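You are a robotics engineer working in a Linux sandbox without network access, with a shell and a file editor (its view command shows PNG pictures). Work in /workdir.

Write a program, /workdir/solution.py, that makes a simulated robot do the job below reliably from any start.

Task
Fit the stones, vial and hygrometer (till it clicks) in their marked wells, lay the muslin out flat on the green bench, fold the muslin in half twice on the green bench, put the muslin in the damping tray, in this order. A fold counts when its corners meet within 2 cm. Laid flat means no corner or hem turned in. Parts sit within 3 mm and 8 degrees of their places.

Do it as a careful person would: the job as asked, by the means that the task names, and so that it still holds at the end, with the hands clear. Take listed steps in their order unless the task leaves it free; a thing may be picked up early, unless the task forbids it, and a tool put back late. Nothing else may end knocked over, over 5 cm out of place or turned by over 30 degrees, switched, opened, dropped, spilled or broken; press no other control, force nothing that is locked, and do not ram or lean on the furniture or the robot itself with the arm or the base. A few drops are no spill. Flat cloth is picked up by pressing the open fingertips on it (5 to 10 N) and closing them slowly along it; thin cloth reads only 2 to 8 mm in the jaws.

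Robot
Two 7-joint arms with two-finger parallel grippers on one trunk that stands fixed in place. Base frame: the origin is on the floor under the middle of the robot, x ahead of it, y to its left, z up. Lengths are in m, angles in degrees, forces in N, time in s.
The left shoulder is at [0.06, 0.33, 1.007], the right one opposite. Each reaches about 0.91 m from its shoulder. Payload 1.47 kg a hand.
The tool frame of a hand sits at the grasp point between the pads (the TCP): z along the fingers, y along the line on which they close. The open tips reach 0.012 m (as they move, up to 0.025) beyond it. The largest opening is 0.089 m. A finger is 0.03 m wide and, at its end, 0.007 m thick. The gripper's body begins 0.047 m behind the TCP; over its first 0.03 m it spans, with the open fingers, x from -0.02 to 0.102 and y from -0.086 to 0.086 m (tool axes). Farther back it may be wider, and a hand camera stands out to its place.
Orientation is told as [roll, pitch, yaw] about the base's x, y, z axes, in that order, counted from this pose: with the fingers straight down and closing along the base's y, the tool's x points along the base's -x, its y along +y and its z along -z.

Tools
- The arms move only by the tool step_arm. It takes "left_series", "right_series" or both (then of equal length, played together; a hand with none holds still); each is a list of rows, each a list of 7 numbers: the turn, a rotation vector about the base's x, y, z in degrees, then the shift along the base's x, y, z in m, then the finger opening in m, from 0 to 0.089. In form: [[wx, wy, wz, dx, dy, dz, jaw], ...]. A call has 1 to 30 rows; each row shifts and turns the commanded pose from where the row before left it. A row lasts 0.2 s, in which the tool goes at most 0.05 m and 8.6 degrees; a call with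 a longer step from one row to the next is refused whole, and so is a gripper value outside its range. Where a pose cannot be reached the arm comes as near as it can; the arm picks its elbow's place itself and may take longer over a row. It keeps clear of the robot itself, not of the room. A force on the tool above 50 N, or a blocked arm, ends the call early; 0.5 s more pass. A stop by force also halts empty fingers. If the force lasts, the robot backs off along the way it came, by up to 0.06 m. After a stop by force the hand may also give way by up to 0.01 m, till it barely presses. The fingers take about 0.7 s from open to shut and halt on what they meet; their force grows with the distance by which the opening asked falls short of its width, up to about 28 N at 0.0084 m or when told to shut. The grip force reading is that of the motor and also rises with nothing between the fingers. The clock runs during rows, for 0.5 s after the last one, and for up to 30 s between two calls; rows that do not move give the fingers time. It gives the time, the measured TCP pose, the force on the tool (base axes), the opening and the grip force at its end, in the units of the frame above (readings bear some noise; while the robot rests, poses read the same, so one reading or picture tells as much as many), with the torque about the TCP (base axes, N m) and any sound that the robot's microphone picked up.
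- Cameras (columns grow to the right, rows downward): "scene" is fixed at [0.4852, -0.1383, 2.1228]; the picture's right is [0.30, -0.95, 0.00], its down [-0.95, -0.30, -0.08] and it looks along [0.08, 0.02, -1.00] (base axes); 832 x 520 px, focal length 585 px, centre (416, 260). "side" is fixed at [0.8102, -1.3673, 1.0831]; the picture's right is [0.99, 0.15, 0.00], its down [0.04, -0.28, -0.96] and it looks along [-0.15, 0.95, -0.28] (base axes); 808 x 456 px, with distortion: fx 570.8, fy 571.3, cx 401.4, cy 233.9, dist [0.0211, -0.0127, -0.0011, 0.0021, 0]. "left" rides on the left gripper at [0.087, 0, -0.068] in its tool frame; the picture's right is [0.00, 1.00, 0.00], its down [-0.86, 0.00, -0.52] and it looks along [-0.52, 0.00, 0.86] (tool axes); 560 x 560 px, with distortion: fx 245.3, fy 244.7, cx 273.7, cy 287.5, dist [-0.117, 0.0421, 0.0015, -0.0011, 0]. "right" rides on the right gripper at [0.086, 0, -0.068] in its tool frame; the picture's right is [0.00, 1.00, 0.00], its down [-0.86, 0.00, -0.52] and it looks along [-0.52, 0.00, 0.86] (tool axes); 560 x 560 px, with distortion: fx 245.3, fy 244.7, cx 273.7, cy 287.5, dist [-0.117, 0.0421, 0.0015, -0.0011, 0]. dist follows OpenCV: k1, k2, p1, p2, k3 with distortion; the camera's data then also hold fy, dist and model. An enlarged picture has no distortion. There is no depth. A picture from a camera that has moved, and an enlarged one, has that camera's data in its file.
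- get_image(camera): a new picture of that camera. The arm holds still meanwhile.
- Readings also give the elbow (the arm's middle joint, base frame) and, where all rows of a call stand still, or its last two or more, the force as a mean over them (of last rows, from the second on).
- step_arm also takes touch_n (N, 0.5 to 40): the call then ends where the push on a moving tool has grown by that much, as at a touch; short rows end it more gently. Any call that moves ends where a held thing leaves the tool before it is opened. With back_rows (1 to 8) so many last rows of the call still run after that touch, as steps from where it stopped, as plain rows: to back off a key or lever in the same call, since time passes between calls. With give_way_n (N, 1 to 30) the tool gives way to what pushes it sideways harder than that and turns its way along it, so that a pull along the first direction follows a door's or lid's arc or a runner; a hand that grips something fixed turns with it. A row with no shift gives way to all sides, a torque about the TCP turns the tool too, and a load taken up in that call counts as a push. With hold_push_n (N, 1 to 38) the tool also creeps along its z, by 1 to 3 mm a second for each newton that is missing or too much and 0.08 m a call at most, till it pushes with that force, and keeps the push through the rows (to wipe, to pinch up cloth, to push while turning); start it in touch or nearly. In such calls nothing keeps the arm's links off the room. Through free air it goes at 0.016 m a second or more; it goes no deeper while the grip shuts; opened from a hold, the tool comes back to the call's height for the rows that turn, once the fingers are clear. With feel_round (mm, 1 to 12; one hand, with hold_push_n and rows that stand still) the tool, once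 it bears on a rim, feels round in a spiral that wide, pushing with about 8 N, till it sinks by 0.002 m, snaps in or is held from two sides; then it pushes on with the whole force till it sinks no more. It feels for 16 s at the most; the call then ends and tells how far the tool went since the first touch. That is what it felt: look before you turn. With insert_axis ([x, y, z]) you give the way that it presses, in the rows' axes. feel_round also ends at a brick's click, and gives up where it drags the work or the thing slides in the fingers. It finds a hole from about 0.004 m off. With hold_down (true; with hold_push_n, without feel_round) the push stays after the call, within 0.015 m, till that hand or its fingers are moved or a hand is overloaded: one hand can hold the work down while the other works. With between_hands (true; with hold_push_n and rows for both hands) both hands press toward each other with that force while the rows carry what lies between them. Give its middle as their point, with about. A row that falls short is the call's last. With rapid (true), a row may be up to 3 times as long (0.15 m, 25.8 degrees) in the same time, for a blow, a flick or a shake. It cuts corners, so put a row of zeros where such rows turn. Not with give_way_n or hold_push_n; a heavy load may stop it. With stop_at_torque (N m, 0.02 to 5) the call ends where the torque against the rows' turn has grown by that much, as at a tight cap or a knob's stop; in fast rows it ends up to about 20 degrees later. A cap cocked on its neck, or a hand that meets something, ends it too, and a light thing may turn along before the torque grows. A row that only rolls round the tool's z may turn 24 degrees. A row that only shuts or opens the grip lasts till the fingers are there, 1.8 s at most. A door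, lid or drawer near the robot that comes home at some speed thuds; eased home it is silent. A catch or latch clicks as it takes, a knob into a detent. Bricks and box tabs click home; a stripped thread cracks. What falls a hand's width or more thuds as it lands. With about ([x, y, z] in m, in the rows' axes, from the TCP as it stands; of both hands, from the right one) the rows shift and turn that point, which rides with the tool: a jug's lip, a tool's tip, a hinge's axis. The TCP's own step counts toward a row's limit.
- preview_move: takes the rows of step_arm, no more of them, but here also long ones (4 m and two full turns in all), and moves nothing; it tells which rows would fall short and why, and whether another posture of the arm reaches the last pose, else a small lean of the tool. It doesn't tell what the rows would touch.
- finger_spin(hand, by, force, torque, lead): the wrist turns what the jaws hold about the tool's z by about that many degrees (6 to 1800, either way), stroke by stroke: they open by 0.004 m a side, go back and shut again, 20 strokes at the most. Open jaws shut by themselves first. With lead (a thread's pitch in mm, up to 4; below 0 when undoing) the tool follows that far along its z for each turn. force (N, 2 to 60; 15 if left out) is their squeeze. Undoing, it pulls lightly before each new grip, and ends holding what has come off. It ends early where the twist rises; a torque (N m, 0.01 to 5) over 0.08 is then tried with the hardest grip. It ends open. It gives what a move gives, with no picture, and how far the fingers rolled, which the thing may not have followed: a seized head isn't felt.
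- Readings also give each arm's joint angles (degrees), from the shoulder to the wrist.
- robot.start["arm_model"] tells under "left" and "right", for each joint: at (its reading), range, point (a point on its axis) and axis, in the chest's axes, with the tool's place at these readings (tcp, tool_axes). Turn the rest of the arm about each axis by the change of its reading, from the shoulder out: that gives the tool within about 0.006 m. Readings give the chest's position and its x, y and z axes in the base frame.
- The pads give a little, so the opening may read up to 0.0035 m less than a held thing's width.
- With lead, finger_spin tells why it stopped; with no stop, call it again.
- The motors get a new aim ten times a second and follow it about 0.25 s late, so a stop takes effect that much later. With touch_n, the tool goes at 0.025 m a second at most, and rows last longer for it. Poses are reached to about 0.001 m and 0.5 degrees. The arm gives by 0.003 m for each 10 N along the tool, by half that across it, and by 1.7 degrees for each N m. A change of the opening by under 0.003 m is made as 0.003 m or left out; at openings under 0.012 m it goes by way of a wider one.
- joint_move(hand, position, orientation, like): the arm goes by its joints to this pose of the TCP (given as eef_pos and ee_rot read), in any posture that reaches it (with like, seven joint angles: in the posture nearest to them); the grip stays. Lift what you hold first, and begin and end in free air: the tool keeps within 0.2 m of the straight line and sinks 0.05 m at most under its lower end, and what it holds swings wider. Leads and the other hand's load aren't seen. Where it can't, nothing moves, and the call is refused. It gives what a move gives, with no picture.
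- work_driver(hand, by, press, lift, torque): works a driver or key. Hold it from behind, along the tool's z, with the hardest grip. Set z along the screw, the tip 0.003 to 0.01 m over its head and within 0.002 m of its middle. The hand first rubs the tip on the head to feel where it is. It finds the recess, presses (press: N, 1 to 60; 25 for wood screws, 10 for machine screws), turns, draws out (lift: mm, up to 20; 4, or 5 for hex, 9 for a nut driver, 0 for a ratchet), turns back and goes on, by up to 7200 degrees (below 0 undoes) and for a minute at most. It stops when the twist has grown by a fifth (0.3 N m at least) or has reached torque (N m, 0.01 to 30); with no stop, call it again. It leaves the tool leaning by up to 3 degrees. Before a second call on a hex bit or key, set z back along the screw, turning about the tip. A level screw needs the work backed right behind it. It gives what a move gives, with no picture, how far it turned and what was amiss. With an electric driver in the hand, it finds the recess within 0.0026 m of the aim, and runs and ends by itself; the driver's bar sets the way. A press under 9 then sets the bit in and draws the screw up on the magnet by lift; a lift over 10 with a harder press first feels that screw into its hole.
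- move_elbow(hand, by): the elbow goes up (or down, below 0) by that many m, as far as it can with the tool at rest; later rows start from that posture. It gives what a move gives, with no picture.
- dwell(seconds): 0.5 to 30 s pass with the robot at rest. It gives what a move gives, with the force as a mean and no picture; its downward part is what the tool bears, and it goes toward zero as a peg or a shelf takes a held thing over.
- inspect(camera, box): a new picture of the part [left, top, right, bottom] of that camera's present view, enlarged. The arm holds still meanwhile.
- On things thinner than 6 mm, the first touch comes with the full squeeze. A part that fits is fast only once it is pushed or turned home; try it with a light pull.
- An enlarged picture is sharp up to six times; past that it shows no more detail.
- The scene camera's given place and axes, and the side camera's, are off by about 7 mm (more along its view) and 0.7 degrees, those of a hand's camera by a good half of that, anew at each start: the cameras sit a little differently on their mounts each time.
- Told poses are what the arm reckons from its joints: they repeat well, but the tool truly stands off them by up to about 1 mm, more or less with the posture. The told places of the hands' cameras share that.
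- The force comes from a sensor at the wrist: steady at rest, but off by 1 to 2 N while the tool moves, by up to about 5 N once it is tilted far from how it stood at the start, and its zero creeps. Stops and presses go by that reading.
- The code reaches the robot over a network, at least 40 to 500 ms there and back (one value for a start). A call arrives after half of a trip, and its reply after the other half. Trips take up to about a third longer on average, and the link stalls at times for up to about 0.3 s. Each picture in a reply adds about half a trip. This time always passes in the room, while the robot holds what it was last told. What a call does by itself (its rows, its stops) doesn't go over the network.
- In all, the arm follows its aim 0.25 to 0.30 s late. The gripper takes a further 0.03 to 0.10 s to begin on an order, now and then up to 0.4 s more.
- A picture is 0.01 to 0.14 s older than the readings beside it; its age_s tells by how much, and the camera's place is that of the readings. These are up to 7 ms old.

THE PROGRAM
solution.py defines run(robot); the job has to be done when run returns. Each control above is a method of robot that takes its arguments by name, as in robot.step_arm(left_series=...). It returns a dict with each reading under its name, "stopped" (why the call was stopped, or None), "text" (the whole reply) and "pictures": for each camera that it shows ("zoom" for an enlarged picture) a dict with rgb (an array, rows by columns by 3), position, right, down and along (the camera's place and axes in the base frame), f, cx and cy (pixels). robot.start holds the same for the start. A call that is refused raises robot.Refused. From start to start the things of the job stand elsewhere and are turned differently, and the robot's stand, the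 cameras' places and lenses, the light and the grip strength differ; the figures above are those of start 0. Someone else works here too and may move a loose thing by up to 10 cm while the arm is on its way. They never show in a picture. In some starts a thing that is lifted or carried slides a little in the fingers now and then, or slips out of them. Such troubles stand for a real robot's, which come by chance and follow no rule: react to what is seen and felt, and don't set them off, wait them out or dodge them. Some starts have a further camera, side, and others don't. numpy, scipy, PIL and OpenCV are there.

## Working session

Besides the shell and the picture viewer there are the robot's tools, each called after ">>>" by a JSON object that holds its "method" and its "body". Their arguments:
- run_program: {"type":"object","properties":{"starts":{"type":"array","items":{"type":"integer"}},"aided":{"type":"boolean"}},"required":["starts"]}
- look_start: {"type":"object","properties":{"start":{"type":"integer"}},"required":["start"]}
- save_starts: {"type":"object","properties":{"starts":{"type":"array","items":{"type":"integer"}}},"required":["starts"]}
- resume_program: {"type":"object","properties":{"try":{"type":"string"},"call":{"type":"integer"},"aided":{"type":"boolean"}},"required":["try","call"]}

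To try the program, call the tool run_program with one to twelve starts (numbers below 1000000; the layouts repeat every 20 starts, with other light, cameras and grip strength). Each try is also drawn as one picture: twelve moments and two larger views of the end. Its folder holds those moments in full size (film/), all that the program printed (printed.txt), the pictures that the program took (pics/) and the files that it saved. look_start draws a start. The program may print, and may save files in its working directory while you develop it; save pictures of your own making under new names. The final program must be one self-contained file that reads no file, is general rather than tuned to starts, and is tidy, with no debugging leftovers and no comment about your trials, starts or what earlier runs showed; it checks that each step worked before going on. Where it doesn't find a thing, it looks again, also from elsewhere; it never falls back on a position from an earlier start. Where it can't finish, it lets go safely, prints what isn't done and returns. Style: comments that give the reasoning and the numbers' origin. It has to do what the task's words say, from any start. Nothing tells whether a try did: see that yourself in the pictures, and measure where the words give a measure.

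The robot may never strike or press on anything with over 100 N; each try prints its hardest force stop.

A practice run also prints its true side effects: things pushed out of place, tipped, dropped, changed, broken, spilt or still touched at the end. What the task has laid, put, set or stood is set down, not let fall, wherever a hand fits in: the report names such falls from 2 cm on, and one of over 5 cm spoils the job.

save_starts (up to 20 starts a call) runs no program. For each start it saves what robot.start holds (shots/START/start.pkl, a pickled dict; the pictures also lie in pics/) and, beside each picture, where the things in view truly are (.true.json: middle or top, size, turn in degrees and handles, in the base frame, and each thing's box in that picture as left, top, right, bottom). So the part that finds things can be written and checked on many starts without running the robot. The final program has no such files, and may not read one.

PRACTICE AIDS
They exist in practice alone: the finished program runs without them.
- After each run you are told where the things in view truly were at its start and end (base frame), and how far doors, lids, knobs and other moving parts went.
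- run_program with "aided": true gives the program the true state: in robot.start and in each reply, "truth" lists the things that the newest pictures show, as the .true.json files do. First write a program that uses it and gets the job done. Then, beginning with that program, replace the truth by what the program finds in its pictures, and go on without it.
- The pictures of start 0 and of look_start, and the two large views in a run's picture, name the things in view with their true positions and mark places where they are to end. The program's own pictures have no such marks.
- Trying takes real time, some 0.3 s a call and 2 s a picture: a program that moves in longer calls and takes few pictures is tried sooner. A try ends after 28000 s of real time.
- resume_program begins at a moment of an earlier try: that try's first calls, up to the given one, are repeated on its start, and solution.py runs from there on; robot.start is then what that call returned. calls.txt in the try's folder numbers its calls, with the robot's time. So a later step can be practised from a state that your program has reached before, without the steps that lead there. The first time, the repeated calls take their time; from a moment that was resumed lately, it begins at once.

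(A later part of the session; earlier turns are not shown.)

View /workdir/v/m.png

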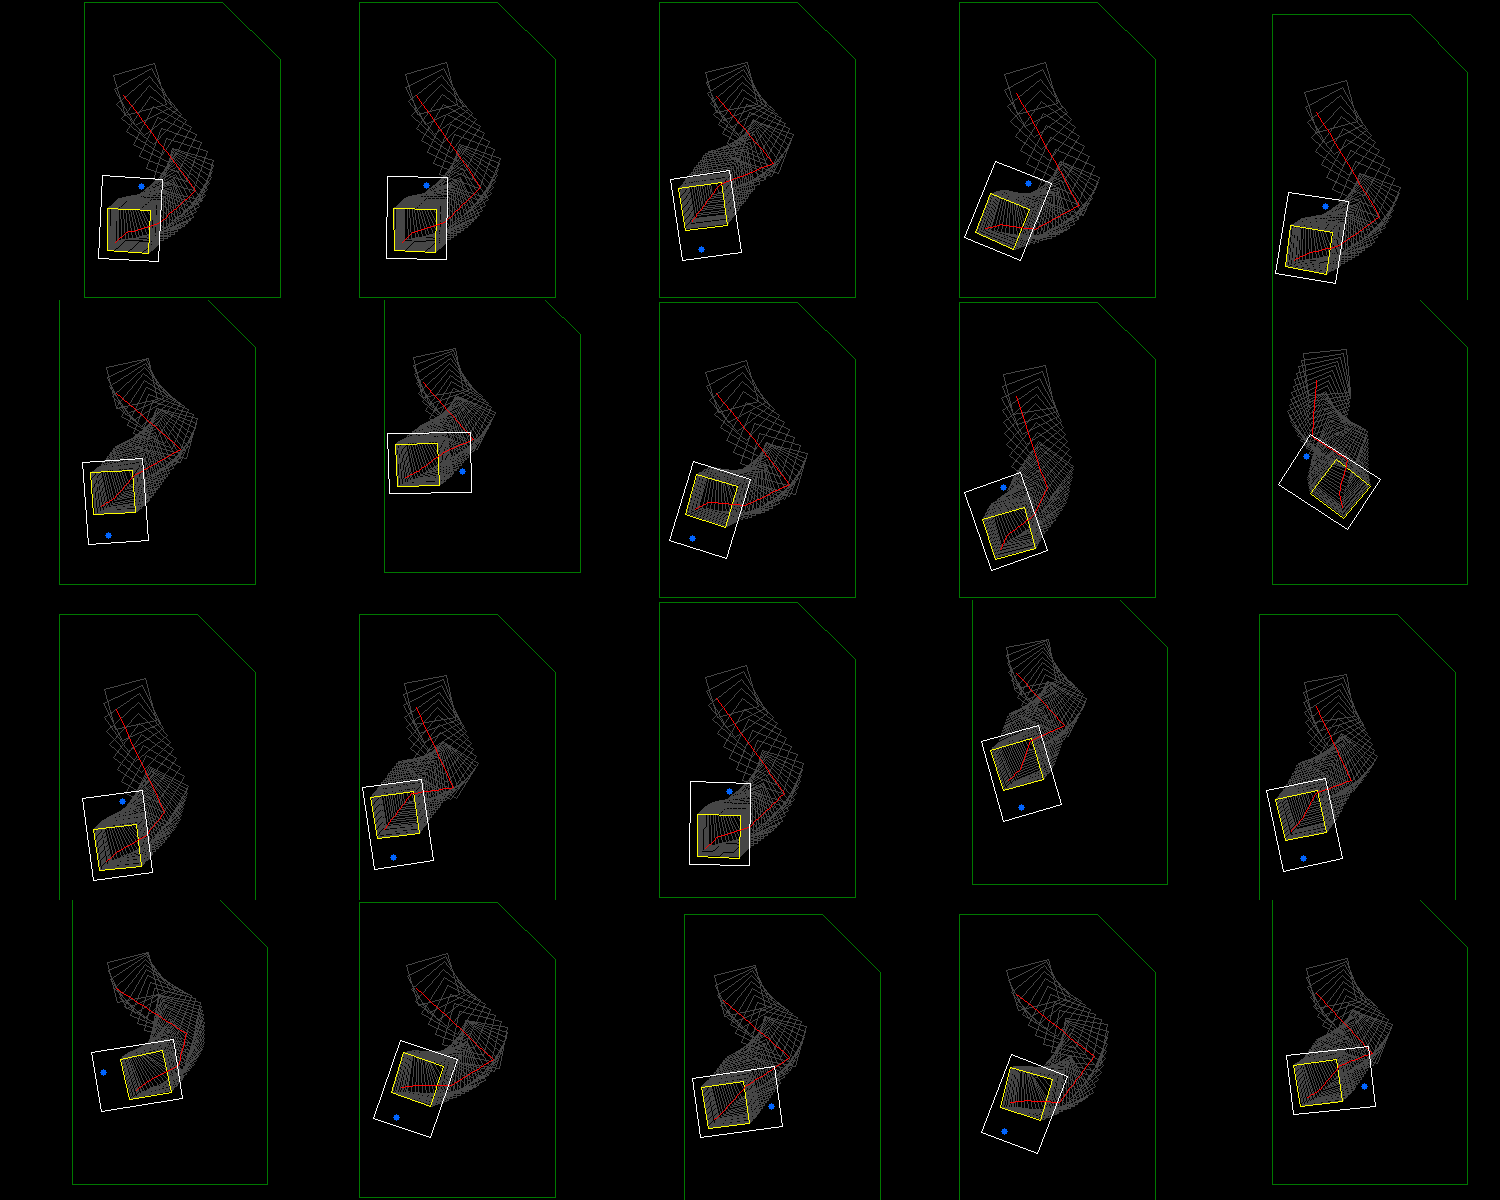

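>>> {"method": "run_program", "body": {"starts": [324,325,326,327,328,329,330,331,332,333,334,335], "aided": true}}

```text
start 324: the program ran to its end; ended at 1254 s after 631 calls; force stops 0; side effects: none; picture: runs/039_start324/film.png
truly, at the start (base frame, m): damping tray middle [0.398, -0.531, 0.745], turned -9.0 degrees; clay stone middle [0.327, -0.631, 0.749], turned 171.0 degrees; clay stone middle [0.338, -0.564, 0.749], turned 171.0 degrees; clay stone middle [0.348, -0.497, 0.749], turned 171.0 degrees; water vial middle [0.453, -0.539, 0.774], turned 171.0 degrees; hygrometer middle [0.438, -0.638, 0.748], turned -9.0 degrees; muslin middle [0.543, 0.252, 0.755], its own corners [[0.557, 0.299, 0.731], [0.63, 0.301, 0.748], [0.492, 0.199, 0.755], [0.406, 0.273, 0.731]], 15% lying open; green bench top [0.63, -0.23, 0.73], turned -90.0 degrees; damper top [0.392, -0.573, 0.737], turned -9.0 degrees
truly, at the end (base frame, m): damping tray middle [0.398, -0.531, 0.745], turned -9.0 degrees; clay stone middle [0.41, -0.4, 0.749], turned 171.0 degrees; clay stone middle [0.366, -0.393, 0.749], turned 171.0 degrees; clay stone middle [0.323, -0.387, 0.749], turned 171.0 degrees; water vial middle [0.453, -0.407, 0.774], turned 171.0 degrees; hygrometer middle [0.505, -0.414, 0.748], turned -9.0 degrees; muslin middle [0.579, 0.037, 0.732], its own corners [[0.754, -0.131, 0.731], [0.754, 0.204, 0.731], [0.434, 0.201, 0.731], [0.436, -0.109, 0.731]], 96% lying open; green bench top [0.63, -0.23, 0.73], turned -90.0 degrees; damper top [0.392, -0.573, 0.737], turned -9.0 degrees

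start 325: the program ran to its end; ended at 991 s after 540 calls; force stops 0; side effects: none; picture: runs/039_start325/film.png
truly, at the start (base frame, m): damping tray middle [0.411, -0.387, 0.745], turned -176.0 degrees; clay stone middle [0.459, -0.274, 0.749], turned 4.0 degrees; clay stone middle [0.463, -0.342, 0.749], turned 4.0 degrees; clay stone middle [0.467, -0.41, 0.749], turned 4.0 degrees; water vial middle [0.356, -0.391, 0.774], turned 4.0 degrees; hygrometer middle [0.35, -0.291, 0.748], turned -176.0 degrees; muslin middle [0.573, 0.356, 0.751], its own corners [[0.574, 0.389, 0.734], [0.631, 0.44, 0.75], [0.501, 0.337, 0.741], [0.445, 0.294, 0.732]], 19% lying open; green bench top [0.58, -0.13, 0.73], turned -90.0 degrees; damper top [0.408, -0.344, 0.737], turned -176.0 degrees
truly, at the end (base frame, m): damping tray middle [0.411, -0.387, 0.745], turned -176.0 degrees; clay stone middle [0.427, -0.517, 0.749], turned 4.0 degrees; clay stone middle [0.472, -0.514, 0.749], turned 4.0 degrees; clay stone middle [0.516, -0.512, 0.749], turned 4.0 degrees; water vial middle [0.384, -0.52, 0.774], turned 3.0 degrees; hygrometer middle [0.331, -0.523, 0.748], turned -176.0 degrees; muslin middle [0.411, -0.352, 0.74], its own corners [[0.487, -0.265, 0.738], [0.486, -0.269, 0.748], [0.496, -0.27, 0.739], [0.497, -0.272, 0.738]], 25% lying open; green bench top [0.58, -0.13, 0.73], turned -90.0 degrees; damper top [0.408, -0.344, 0.737], turned -176.0 degrees

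start 326: the program ran to its end; ended at 1113 s after 598 calls; force stops 0; side effects: none; picture: runs/039_start326/film.png
truly, at the start (base frame, m): damping tray middle [0.469, -0.232, 0.745], turned -89.0 degrees; clay stone middle [0.358, -0.18, 0.749], turned 91.0 degrees; clay stone middle [0.426, -0.178, 0.749], turned 91.0 degrees; clay stone middle [0.494, -0.177, 0.749], turned 91.0 degrees; water vial middle [0.47, -0.287, 0.774], turned 91.0 degrees; hygrometer middle [0.37, -0.29, 0.748], turned -89.0 degrees; muslin middle [0.619, 0.326, 0.752], its own corners [[0.662, 0.345, 0.731], [0.721, 0.341, 0.749], [0.565, 0.32, 0.745], [0.517, 0.315, 0.731]], 18% lying open; green bench top [0.68, -0.08, 0.73], turned -90.0 degrees; damper top [0.426, -0.233, 0.737], turned -89.0 degrees
truly, at the end (base frame, m): damping tray middle [0.469, -0.232, 0.745], turned -89.0 degrees; clay stone middle [0.599, -0.222, 0.749], turned 91.0 degrees; clay stone middle [0.598, -0.178, 0.749], turned 91.0 degrees; clay stone middle [0.598, -0.133, 0.749], turned 91.0 degrees; water vial middle [0.6, -0.264, 0.774], turned 91.0 degrees; hygrometer middle [0.602, -0.318, 0.748], turned -89.0 degrees; muslin middle [0.415, 0.091, 0.729], its own corners [[0.576, -0.084, 0.731], [0.579, 0.226, 0.749], [0.258, 0.264, 0.712], [0.261, -0.042, 0.696]], 88% lying open; green bench top [0.68, -0.08, 0.73], turned -90.0 degrees; damper top [0.426, -0.233, 0.737], turned -89.0 degrees

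start 327: the program ran to its end; ended at 521 s after 293 calls; force stops 0; side effects: none; picture: runs/039_start327/film.png
truly, at the start (base frame, m): damping tray middle [0.39, -0.42, 0.745], turned 163.0 degrees; clay stone middle [0.475, -0.331, 0.749], turned -17.0 degrees; clay stone middle [0.455, -0.396, 0.749], turned -17.0 degrees; clay stone middle [0.435, -0.461, 0.749], turned -17.0 degrees; water vial middle [0.337, -0.404, 0.774], turned -17.0 degrees; hygrometer middle [0.367, -0.308, 0.748], turned 163.0 degrees; muslin middle [0.6, 0.27, 0.755], its own corners [[0.639, 0.279, 0.731], [0.686, 0.296, 0.753], [0.534, 0.265, 0.779], [0.457, 0.288, 0.731]], 16% lying open; green bench top [0.58, -0.18, 0.73], turned -90.0 degrees; damper top [0.403, -0.379, 0.737], turned 163.0 degrees
truly, at the end (base frame, m): damping tray middle [0.39, -0.42, 0.745], turned 163.0 degrees; clay stone middle [0.359, -0.548, 0.749], turned -17.0 degrees; clay stone middle [0.401, -0.561, 0.749], turned -17.0 degrees; clay stone middle [0.443, -0.574, 0.749], turned -17.0 degrees; water vial middle [0.317, -0.535, 0.774], turned -17.0 degrees; hygrometer middle [0.267, -0.519, 0.748], turned 163.0 degrees; muslin middle [0.402, -0.385, 0.739], its own corners [[0.501, -0.331, 0.738], [0.502, -0.333, 0.741], [0.511, -0.338, 0.739], [0.511, -0.339, 0.738]], 26% lying open; green bench top [0.58, -0.18, 0.73], turned -90.0 degrees; damper top [0.403, -0.379, 0.737], turned 163.0 degrees

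start 328: the program ran to its end; ended at 1042 s after 521 calls; force stops 0; side effects: none; picture: runs/039_start328/film.png
truly, at the start (base frame, m): damping tray middle [0.374, -0.465, 0.745], turned 19.0 degrees; clay stone middle [0.358, -0.587, 0.749], turned -161.0 degrees; clay stone middle [0.336, -0.523, 0.749], turned -161.0 degrees; clay stone middle [0.313, -0.459, 0.749], turned -161.0 degrees; water vial middle [0.426, -0.447, 0.774], turned -161.0 degrees; hygrometer middle [0.459, -0.541, 0.748], turned 19.0 degrees; muslin middle [0.589, 0.273, 0.752], its own corners [[0.59, 0.324, 0.731], [0.661, 0.332, 0.752], [0.565, 0.206, 0.731], [0.438, 0.266, 0.737]], 18% lying open; green bench top [0.58, -0.18, 0.73], turned -90.0 degrees; damper top [0.388, -0.506, 0.737], turned 19.0 degrees; filter flannel middle [0.675, -0.653, 0.75], its own corners [[0.663, -0.658, 0.731], [0.598, -0.74, 0.74], [0.628, -0.741, 0.771], [0.797, -0.591, 0.731]], 26% lying open
truly, at the end (base frame, m): damping tray middle [0.374, -0.465, 0.745], turned 19.0 degrees; clay stone middle [0.323, -0.345, 0.749], turned -168.0 degrees; clay stone middle [0.281, -0.359, 0.749], turned -161.0 degrees; clay stone middle [0.239, -0.373, 0.749], turned -161.0 degrees; water vial middle [0.363, -0.33, 0.774], turned -161.0 degrees; hygrometer middle [0.414, -0.312, 0.748], turned 19.0 degrees; muslin middle [0.593, 0.079, 0.732], its own corners [[0.76, -0.094, 0.737], [0.428, -0.09, 0.731], [0.432, 0.257, 0.737], [0.752, 0.256, 0.731]], 97% lying open; green bench top [0.58, -0.18, 0.73], turned -90.0 degrees; damper top [0.388, -0.506, 0.737], turned 19.0 degrees

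start 329: the program ran to its end; ended at 699 s after 387 calls; force stops 0; side effects: none; picture: runs/039_start329/film.png
truly, at the start (base frame, m): damping tray middle [0.467, -0.307, 0.745], turned 57.0 degrees; clay stone middle [0.531, -0.412, 0.749], turned -123.0 degrees; clay stone middle [0.473, -0.375, 0.749], turned -123.0 degrees; clay stone middle [0.416, -0.339, 0.749], turned -123.0 degrees; water vial middle [0.497, -0.26, 0.774], turned -123.0 degrees; hygrometer middle [0.581, -0.314, 0.748], turned 57.0 degrees; muslin middle [0.578, 0.359, 0.75], its own corners [[0.61, 0.372, 0.731], [0.69, 0.347, 0.747], [0.519, 0.392, 0.748], [0.473, 0.418, 0.731]], 20% lying open; green bench top [0.63, -0.13, 0.73], turned -90.0 degrees; damper top [0.504, -0.33, 0.737], turned 57.0 degrees
truly, at the end (base frame, m): damping tray middle [0.467, -0.307, 0.745], turned 57.0 degrees; clay stone middle [0.353, -0.243, 0.749], turned -123.0 degrees; clay stone middle [0.329, -0.28, 0.749], turned -118.0 degrees; clay stone middle [0.305, -0.317, 0.749], turned -123.0 degrees; water vial middle [0.376, -0.207, 0.774], turned -133.0 degrees; hygrometer middle [0.405, -0.162, 0.748], turned 52.0 degrees; muslin middle [0.489, -0.33, 0.74], its own corners [[0.448, -0.225, 0.753], [0.449, -0.219, 0.739], [0.447, -0.22, 0.738], [0.44, -0.225, 0.738]], 26% lying open; green bench top [0.63, -0.13, 0.73], turned -90.0 degrees; damper top [0.503, -0.33, 0.737], turned 57.0 degrees

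start 330: the program ran to its end; ended at 1309 s after 577 calls; force stops 0; side effects: none; picture: runs/039_start330/film.png
truly, at the start (base frame, m): damping tray middle [0.421, -0.522, 0.745], turned 7.0 degrees; clay stone middle [0.379, -0.637, 0.749], turned -173.0 degrees; clay stone middle [0.371, -0.57, 0.749], turned -173.0 degrees; clay stone middle [0.363, -0.502, 0.749], turned -173.0 degrees; water vial middle [0.476, -0.515, 0.774], turned -173.0 degrees; hygrometer middle [0.487, -0.615, 0.748], turned 7.0 degrees; muslin middle [0.532, 0.191, 0.753], its own corners [[0.534, 0.229, 0.732], [0.619, 0.226, 0.74], [0.502, 0.145, 0.765], [0.386, 0.171, 0.733]], 17% lying open; green bench top [0.58, -0.23, 0.73], turned -90.0 degrees; damper top [0.426, -0.564, 0.737], turned 7.0 degrees
truly, at the end (base frame, m): damping tray middle [0.421, -0.522, 0.745], turned 7.0 degrees; clay stone middle [0.398, -0.393, 0.749], turned -173.0 degrees; clay stone middle [0.354, -0.398, 0.749], turned -173.0 degrees; clay stone middle [0.31, -0.402, 0.749], turned -173.0 degrees; water vial middle [0.44, -0.388, 0.774], turned -173.0 degrees; hygrometer middle [0.493, -0.381, 0.748], turned 7.0 degrees; muslin middle [0.561, 0.097, 0.739], its own corners [[0.494, 0.009, 0.735], [0.591, 0.211, 0.744], [0.539, 0.141, 0.731], [0.523, -0.08, 0.739]], 40% lying open; green bench top [0.58, -0.23, 0.73], turned -90.0 degrees; damper top [0.426, -0.564, 0.737], turned 7.0 degrees; filter flannel middle [0.675, -0.703, 0.75], its own corners [[0.663, -0.708, 0.731], [0.598, -0.79, 0.74], [0.628, -0.791, 0.771], [0.797, -0.641, 0.731]], 26% lying open

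start 331: the program ran to its end; ended at 1048 s after 593 calls; force stops 0; side effects: none; picture: runs/039_start331/film.png
truly, at the start (base frame, m): damping tray middle [0.342, -0.477, 0.745], turned -172.0 degrees; clay stone middle [0.382, -0.361, 0.749], turned 8.0 degrees; clay stone middle [0.391, -0.428, 0.749], turned 8.0 degrees; clay stone middle [0.4, -0.495, 0.749], turned 8.0 degrees; water vial middle [0.287, -0.484, 0.774], turned 8.0 degrees; hygrometer middle [0.274, -0.385, 0.748], turned -172.0 degrees; muslin middle [0.562, 0.201, 0.75], its own corners [[0.598, 0.223, 0.731], [0.677, 0.185, 0.739], [0.484, 0.231, 0.757], [0.438, 0.257, 0.731]], 22% lying open; green bench top [0.58, -0.23, 0.73], turned -90.0 degrees; damper top [0.336, -0.434, 0.737], turned -172.0 degrees; filter flannel middle [0.675, -0.703, 0.75], its own corners [[0.663, -0.708, 0.731], [0.598, -0.79, 0.74], [0.628, -0.791, 0.771], [0.797, -0.641, 0.731]], 26% lying open
truly, at the end (base frame, m): damping tray middle [0.342, -0.477, 0.745], turned -172.0 degrees; clay stone middle [0.367, -0.606, 0.749], turned 8.0 degrees; clay stone middle [0.411, -0.6, 0.749], turned 8.0 degrees; clay stone middle [0.454, -0.594, 0.749], turned 8.0 degrees; water vial middle [0.324, -0.612, 0.774], turned 8.0 degrees; hygrometer middle [0.272, -0.619, 0.748], turned -172.0 degrees; muslin middle [0.486, 0.039, 0.732], its own corners [[0.646, -0.137, 0.737], [0.666, 0.189, 0.734], [0.316, 0.217, 0.731], [0.316, -0.11, 0.74]], 97% lying open; green bench top [0.58, -0.23, 0.73], turned -90.0 degrees; damper top [0.336, -0.434, 0.737], turned -172.0 degrees

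start 332: the program ran to its end; ended at 1151 s after 554 calls; force stops 0; side effects: none; picture: runs/039_start332/film.png
truly, at the start (base frame, m): damping tray middle [0.431, -0.475, 0.745], turned -1.0 degrees; clay stone middle [0.374, -0.583, 0.749], turned 179.0 degrees; clay stone middle [0.375, -0.515, 0.749], turned 179.0 degrees; clay stone middle [0.377, -0.447, 0.749], turned 179.0 degrees; water vial middle [0.486, -0.476, 0.774], turned 179.0 degrees; hygrometer middle [0.484, -0.576, 0.748], turned -1.0 degrees; muslin middle [0.507, 0.242, 0.751], its own corners [[0.534, 0.263, 0.731], [0.602, 0.261, 0.751], [0.459, 0.203, 0.755], [0.366, 0.22, 0.732]], 18% lying open; green bench top [0.58, -0.18, 0.73], turned -90.0 degrees; damper top [0.43, -0.518, 0.737], turned -1.0 degrees
truly, at the end (base frame, m): damping tray middle [0.431, -0.475, 0.745], turned -1.0 degrees; clay stone middle [0.427, -0.344, 0.749], turned 179.0 degrees; clay stone middle [0.382, -0.343, 0.749], turned 179.0 degrees; clay stone middle [0.339, -0.341, 0.749], turned 178.0 degrees; water vial middle [0.469, -0.344, 0.774], turned 179.0 degrees; hygrometer middle [0.523, -0.346, 0.748], turned -1.0 degrees; muslin middle [0.556, 0.21, 0.747], its own corners [[0.584, 0.161, 0.732], [0.62, 0.192, 0.736], [0.564, 0.223, 0.731], [0.428, 0.131, 0.731]], 24% lying open; green bench top [0.58, -0.18, 0.73], turned -90.0 degrees; damper top [0.43, -0.518, 0.737], turned -1.0 degrees; filter flannel middle [0.675, -0.653, 0.75], its own corners [[0.663, -0.658, 0.731], [0.598, -0.74, 0.74], [0.628, -0.741, 0.771], [0.797, -0.591, 0.731]], 26% lying open

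start 333: the program ran to its end; ended at 1336 s after 594 calls; force stops 0; side effects: none; picture: runs/039_start333/film.png
truly, at the start (base frame, m): damping tray middle [0.435, -0.273, 0.745], turned -164.0 degrees; clay stone middle [0.457, -0.152, 0.749], turned 16.0 degrees; clay stone middle [0.476, -0.217, 0.749], turned 16.0 degrees; clay stone middle [0.495, -0.283, 0.749], turned 16.0 degrees; water vial middle [0.382, -0.289, 0.774], turned 16.0 degrees; hygrometer middle [0.354, -0.193, 0.748], turned -164.0 degrees; muslin middle [0.633, 0.373, 0.752], its own corners [[0.651, 0.393, 0.731], [0.721, 0.415, 0.756], [0.578, 0.352, 0.787], [0.493, 0.357, 0.731]], 16% lying open; green bench top [0.63, -0.13, 0.73], turned -90.0 degrees; damper top [0.423, -0.232, 0.737], turned -164.0 degrees
truly, at the end (base frame, m): damping tray middle [0.435, -0.273, 0.745], turned -164.0 degrees; clay stone middle [0.479, -0.397, 0.749], turned 16.0 degrees; clay stone middle [0.521, -0.385, 0.749], turned 16.0 degrees; clay stone middle [0.564, -0.372, 0.749], turned 16.0 degrees; water vial middle [0.438, -0.409, 0.774], turned 16.0 degrees; hygrometer middle [0.387, -0.424, 0.748], turned -164.0 degrees; muslin middle [0.592, 0.189, 0.732], its own corners [[0.426, 0.365, 0.732], [0.415, 0.038, 0.737], [0.761, 0.019, 0.731], [0.742, 0.338, 0.731]], 96% lying open; green bench top [0.63, -0.13, 0.73], turned -90.0 degrees; damper top [0.423, -0.232, 0.737], turned -164.0 degrees; cork tip stand middle [0.785, 0.125, 0.568], turned 90.0 degrees

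start 334: the program ran to its end; ended at 595 s after 330 calls; force stops 0; side effects: none; picture: runs/039_start334/film.png
truly, at the start (base frame, m): damping tray middle [0.369, -0.479, 0.745], turned -168.0 degrees; clay stone middle [0.399, -0.36, 0.749], turned 12.0 degrees; clay stone middle [0.414, -0.426, 0.749], turned 12.0 degrees; clay stone middle [0.428, -0.493, 0.749], turned 12.0 degrees; water vial middle [0.315, -0.491, 0.774], turned 12.0 degrees; hygrometer middle [0.294, -0.393, 0.748], turned -168.0 degrees; muslin middle [0.623, 0.28, 0.749], its own corners [[0.653, 0.292, 0.731], [0.725, 0.307, 0.743], [0.57, 0.294, 0.754], [0.515, 0.328, 0.731]], 20% lying open; green bench top [0.58, -0.23, 0.73], turned -90.0 degrees; damper top [0.36, -0.437, 0.737], turned -168.0 degrees; filter flannel middle [0.675, -0.703, 0.75], its own corners [[0.663, -0.708, 0.731], [0.598, -0.79, 0.74], [0.628, -0.791, 0.771], [0.797, -0.641, 0.731]], 26% lying open
truly, at the end (base frame, m): damping tray middle [0.369, -0.479, 0.745], turned -168.0 degrees; clay stone middle [0.405, -0.605, 0.749], turned 12.0 degrees; clay stone middle [0.449, -0.596, 0.749], turned 13.0 degrees; clay stone middle [0.491, -0.586, 0.749], turned 5.0 degrees; water vial middle [0.363, -0.615, 0.774], turned 12.0 degrees; hygrometer middle [0.311, -0.626, 0.748], turned -168.0 degrees; muslin middle [0.351, -0.43, 0.74], its own corners [[0.407, -0.325, 0.742], [0.396, -0.335, 0.763], [0.396, -0.326, 0.738], [0.411, -0.333, 0.738]], 26% lying open; green bench top [0.58, -0.23, 0.73], turned -90.0 degrees; damper top [0.36, -0.437, 0.737], turned -168.0 degrees

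start 335: the program ran to its end; ended at 851 s after 539 calls; force stops 0; side effects: none; picture: runs/039_start335/film.png
truly, at the start (base frame, m): damping tray middle [0.499, -0.283, 0.745], turned 99.0 degrees; clay stone middle [0.616, -0.32, 0.749], turned -81.0 degrees; clay stone middle [0.549, -0.331, 0.749], turned -81.0 degrees; clay stone middle [0.482, -0.342, 0.749], turned -81.0 degrees; water vial middle [0.49, -0.229, 0.774], turned -81.0 degrees; hygrometer middle [0.589, -0.213, 0.748], turned 99.0 degrees; muslin middle [0.613, 0.293, 0.752], its own corners [[0.632, 0.317, 0.731], [0.703, 0.342, 0.756], [0.551, 0.276, 0.775], [0.476, 0.233, 0.731]], 18% lying open; green bench top [0.63, -0.13, 0.73], turned -90.0 degrees; damper top [0.541, -0.276, 0.737], turned 99.0 degrees
truly, at the end (base frame, m): damping tray middle [0.499, -0.283, 0.745], turned 99.0 degrees; clay stone middle [0.372, -0.312, 0.749], turned -72.0 degrees; clay stone middle [0.378, -0.356, 0.749], turned -81.0 degrees; clay stone middle [0.386, -0.4, 0.749], turned -72.0 degrees; water vial middle [0.364, -0.269, 0.774], turned -81.0 degrees; hygrometer middle [0.356, -0.217, 0.748], turned 99.0 degrees; muslin middle [0.533, -0.27, 0.739], its own corners [[0.583, -0.164, 0.739], [0.588, -0.166, 0.739], [0.588, -0.169, 0.738], [0.586, -0.169, 0.738]], 26% lying open; green bench top [0.63, -0.13, 0.73], turned -90.0 degrees; damper top [0.541, -0.276, 0.737], turned 99.0 degrees
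```

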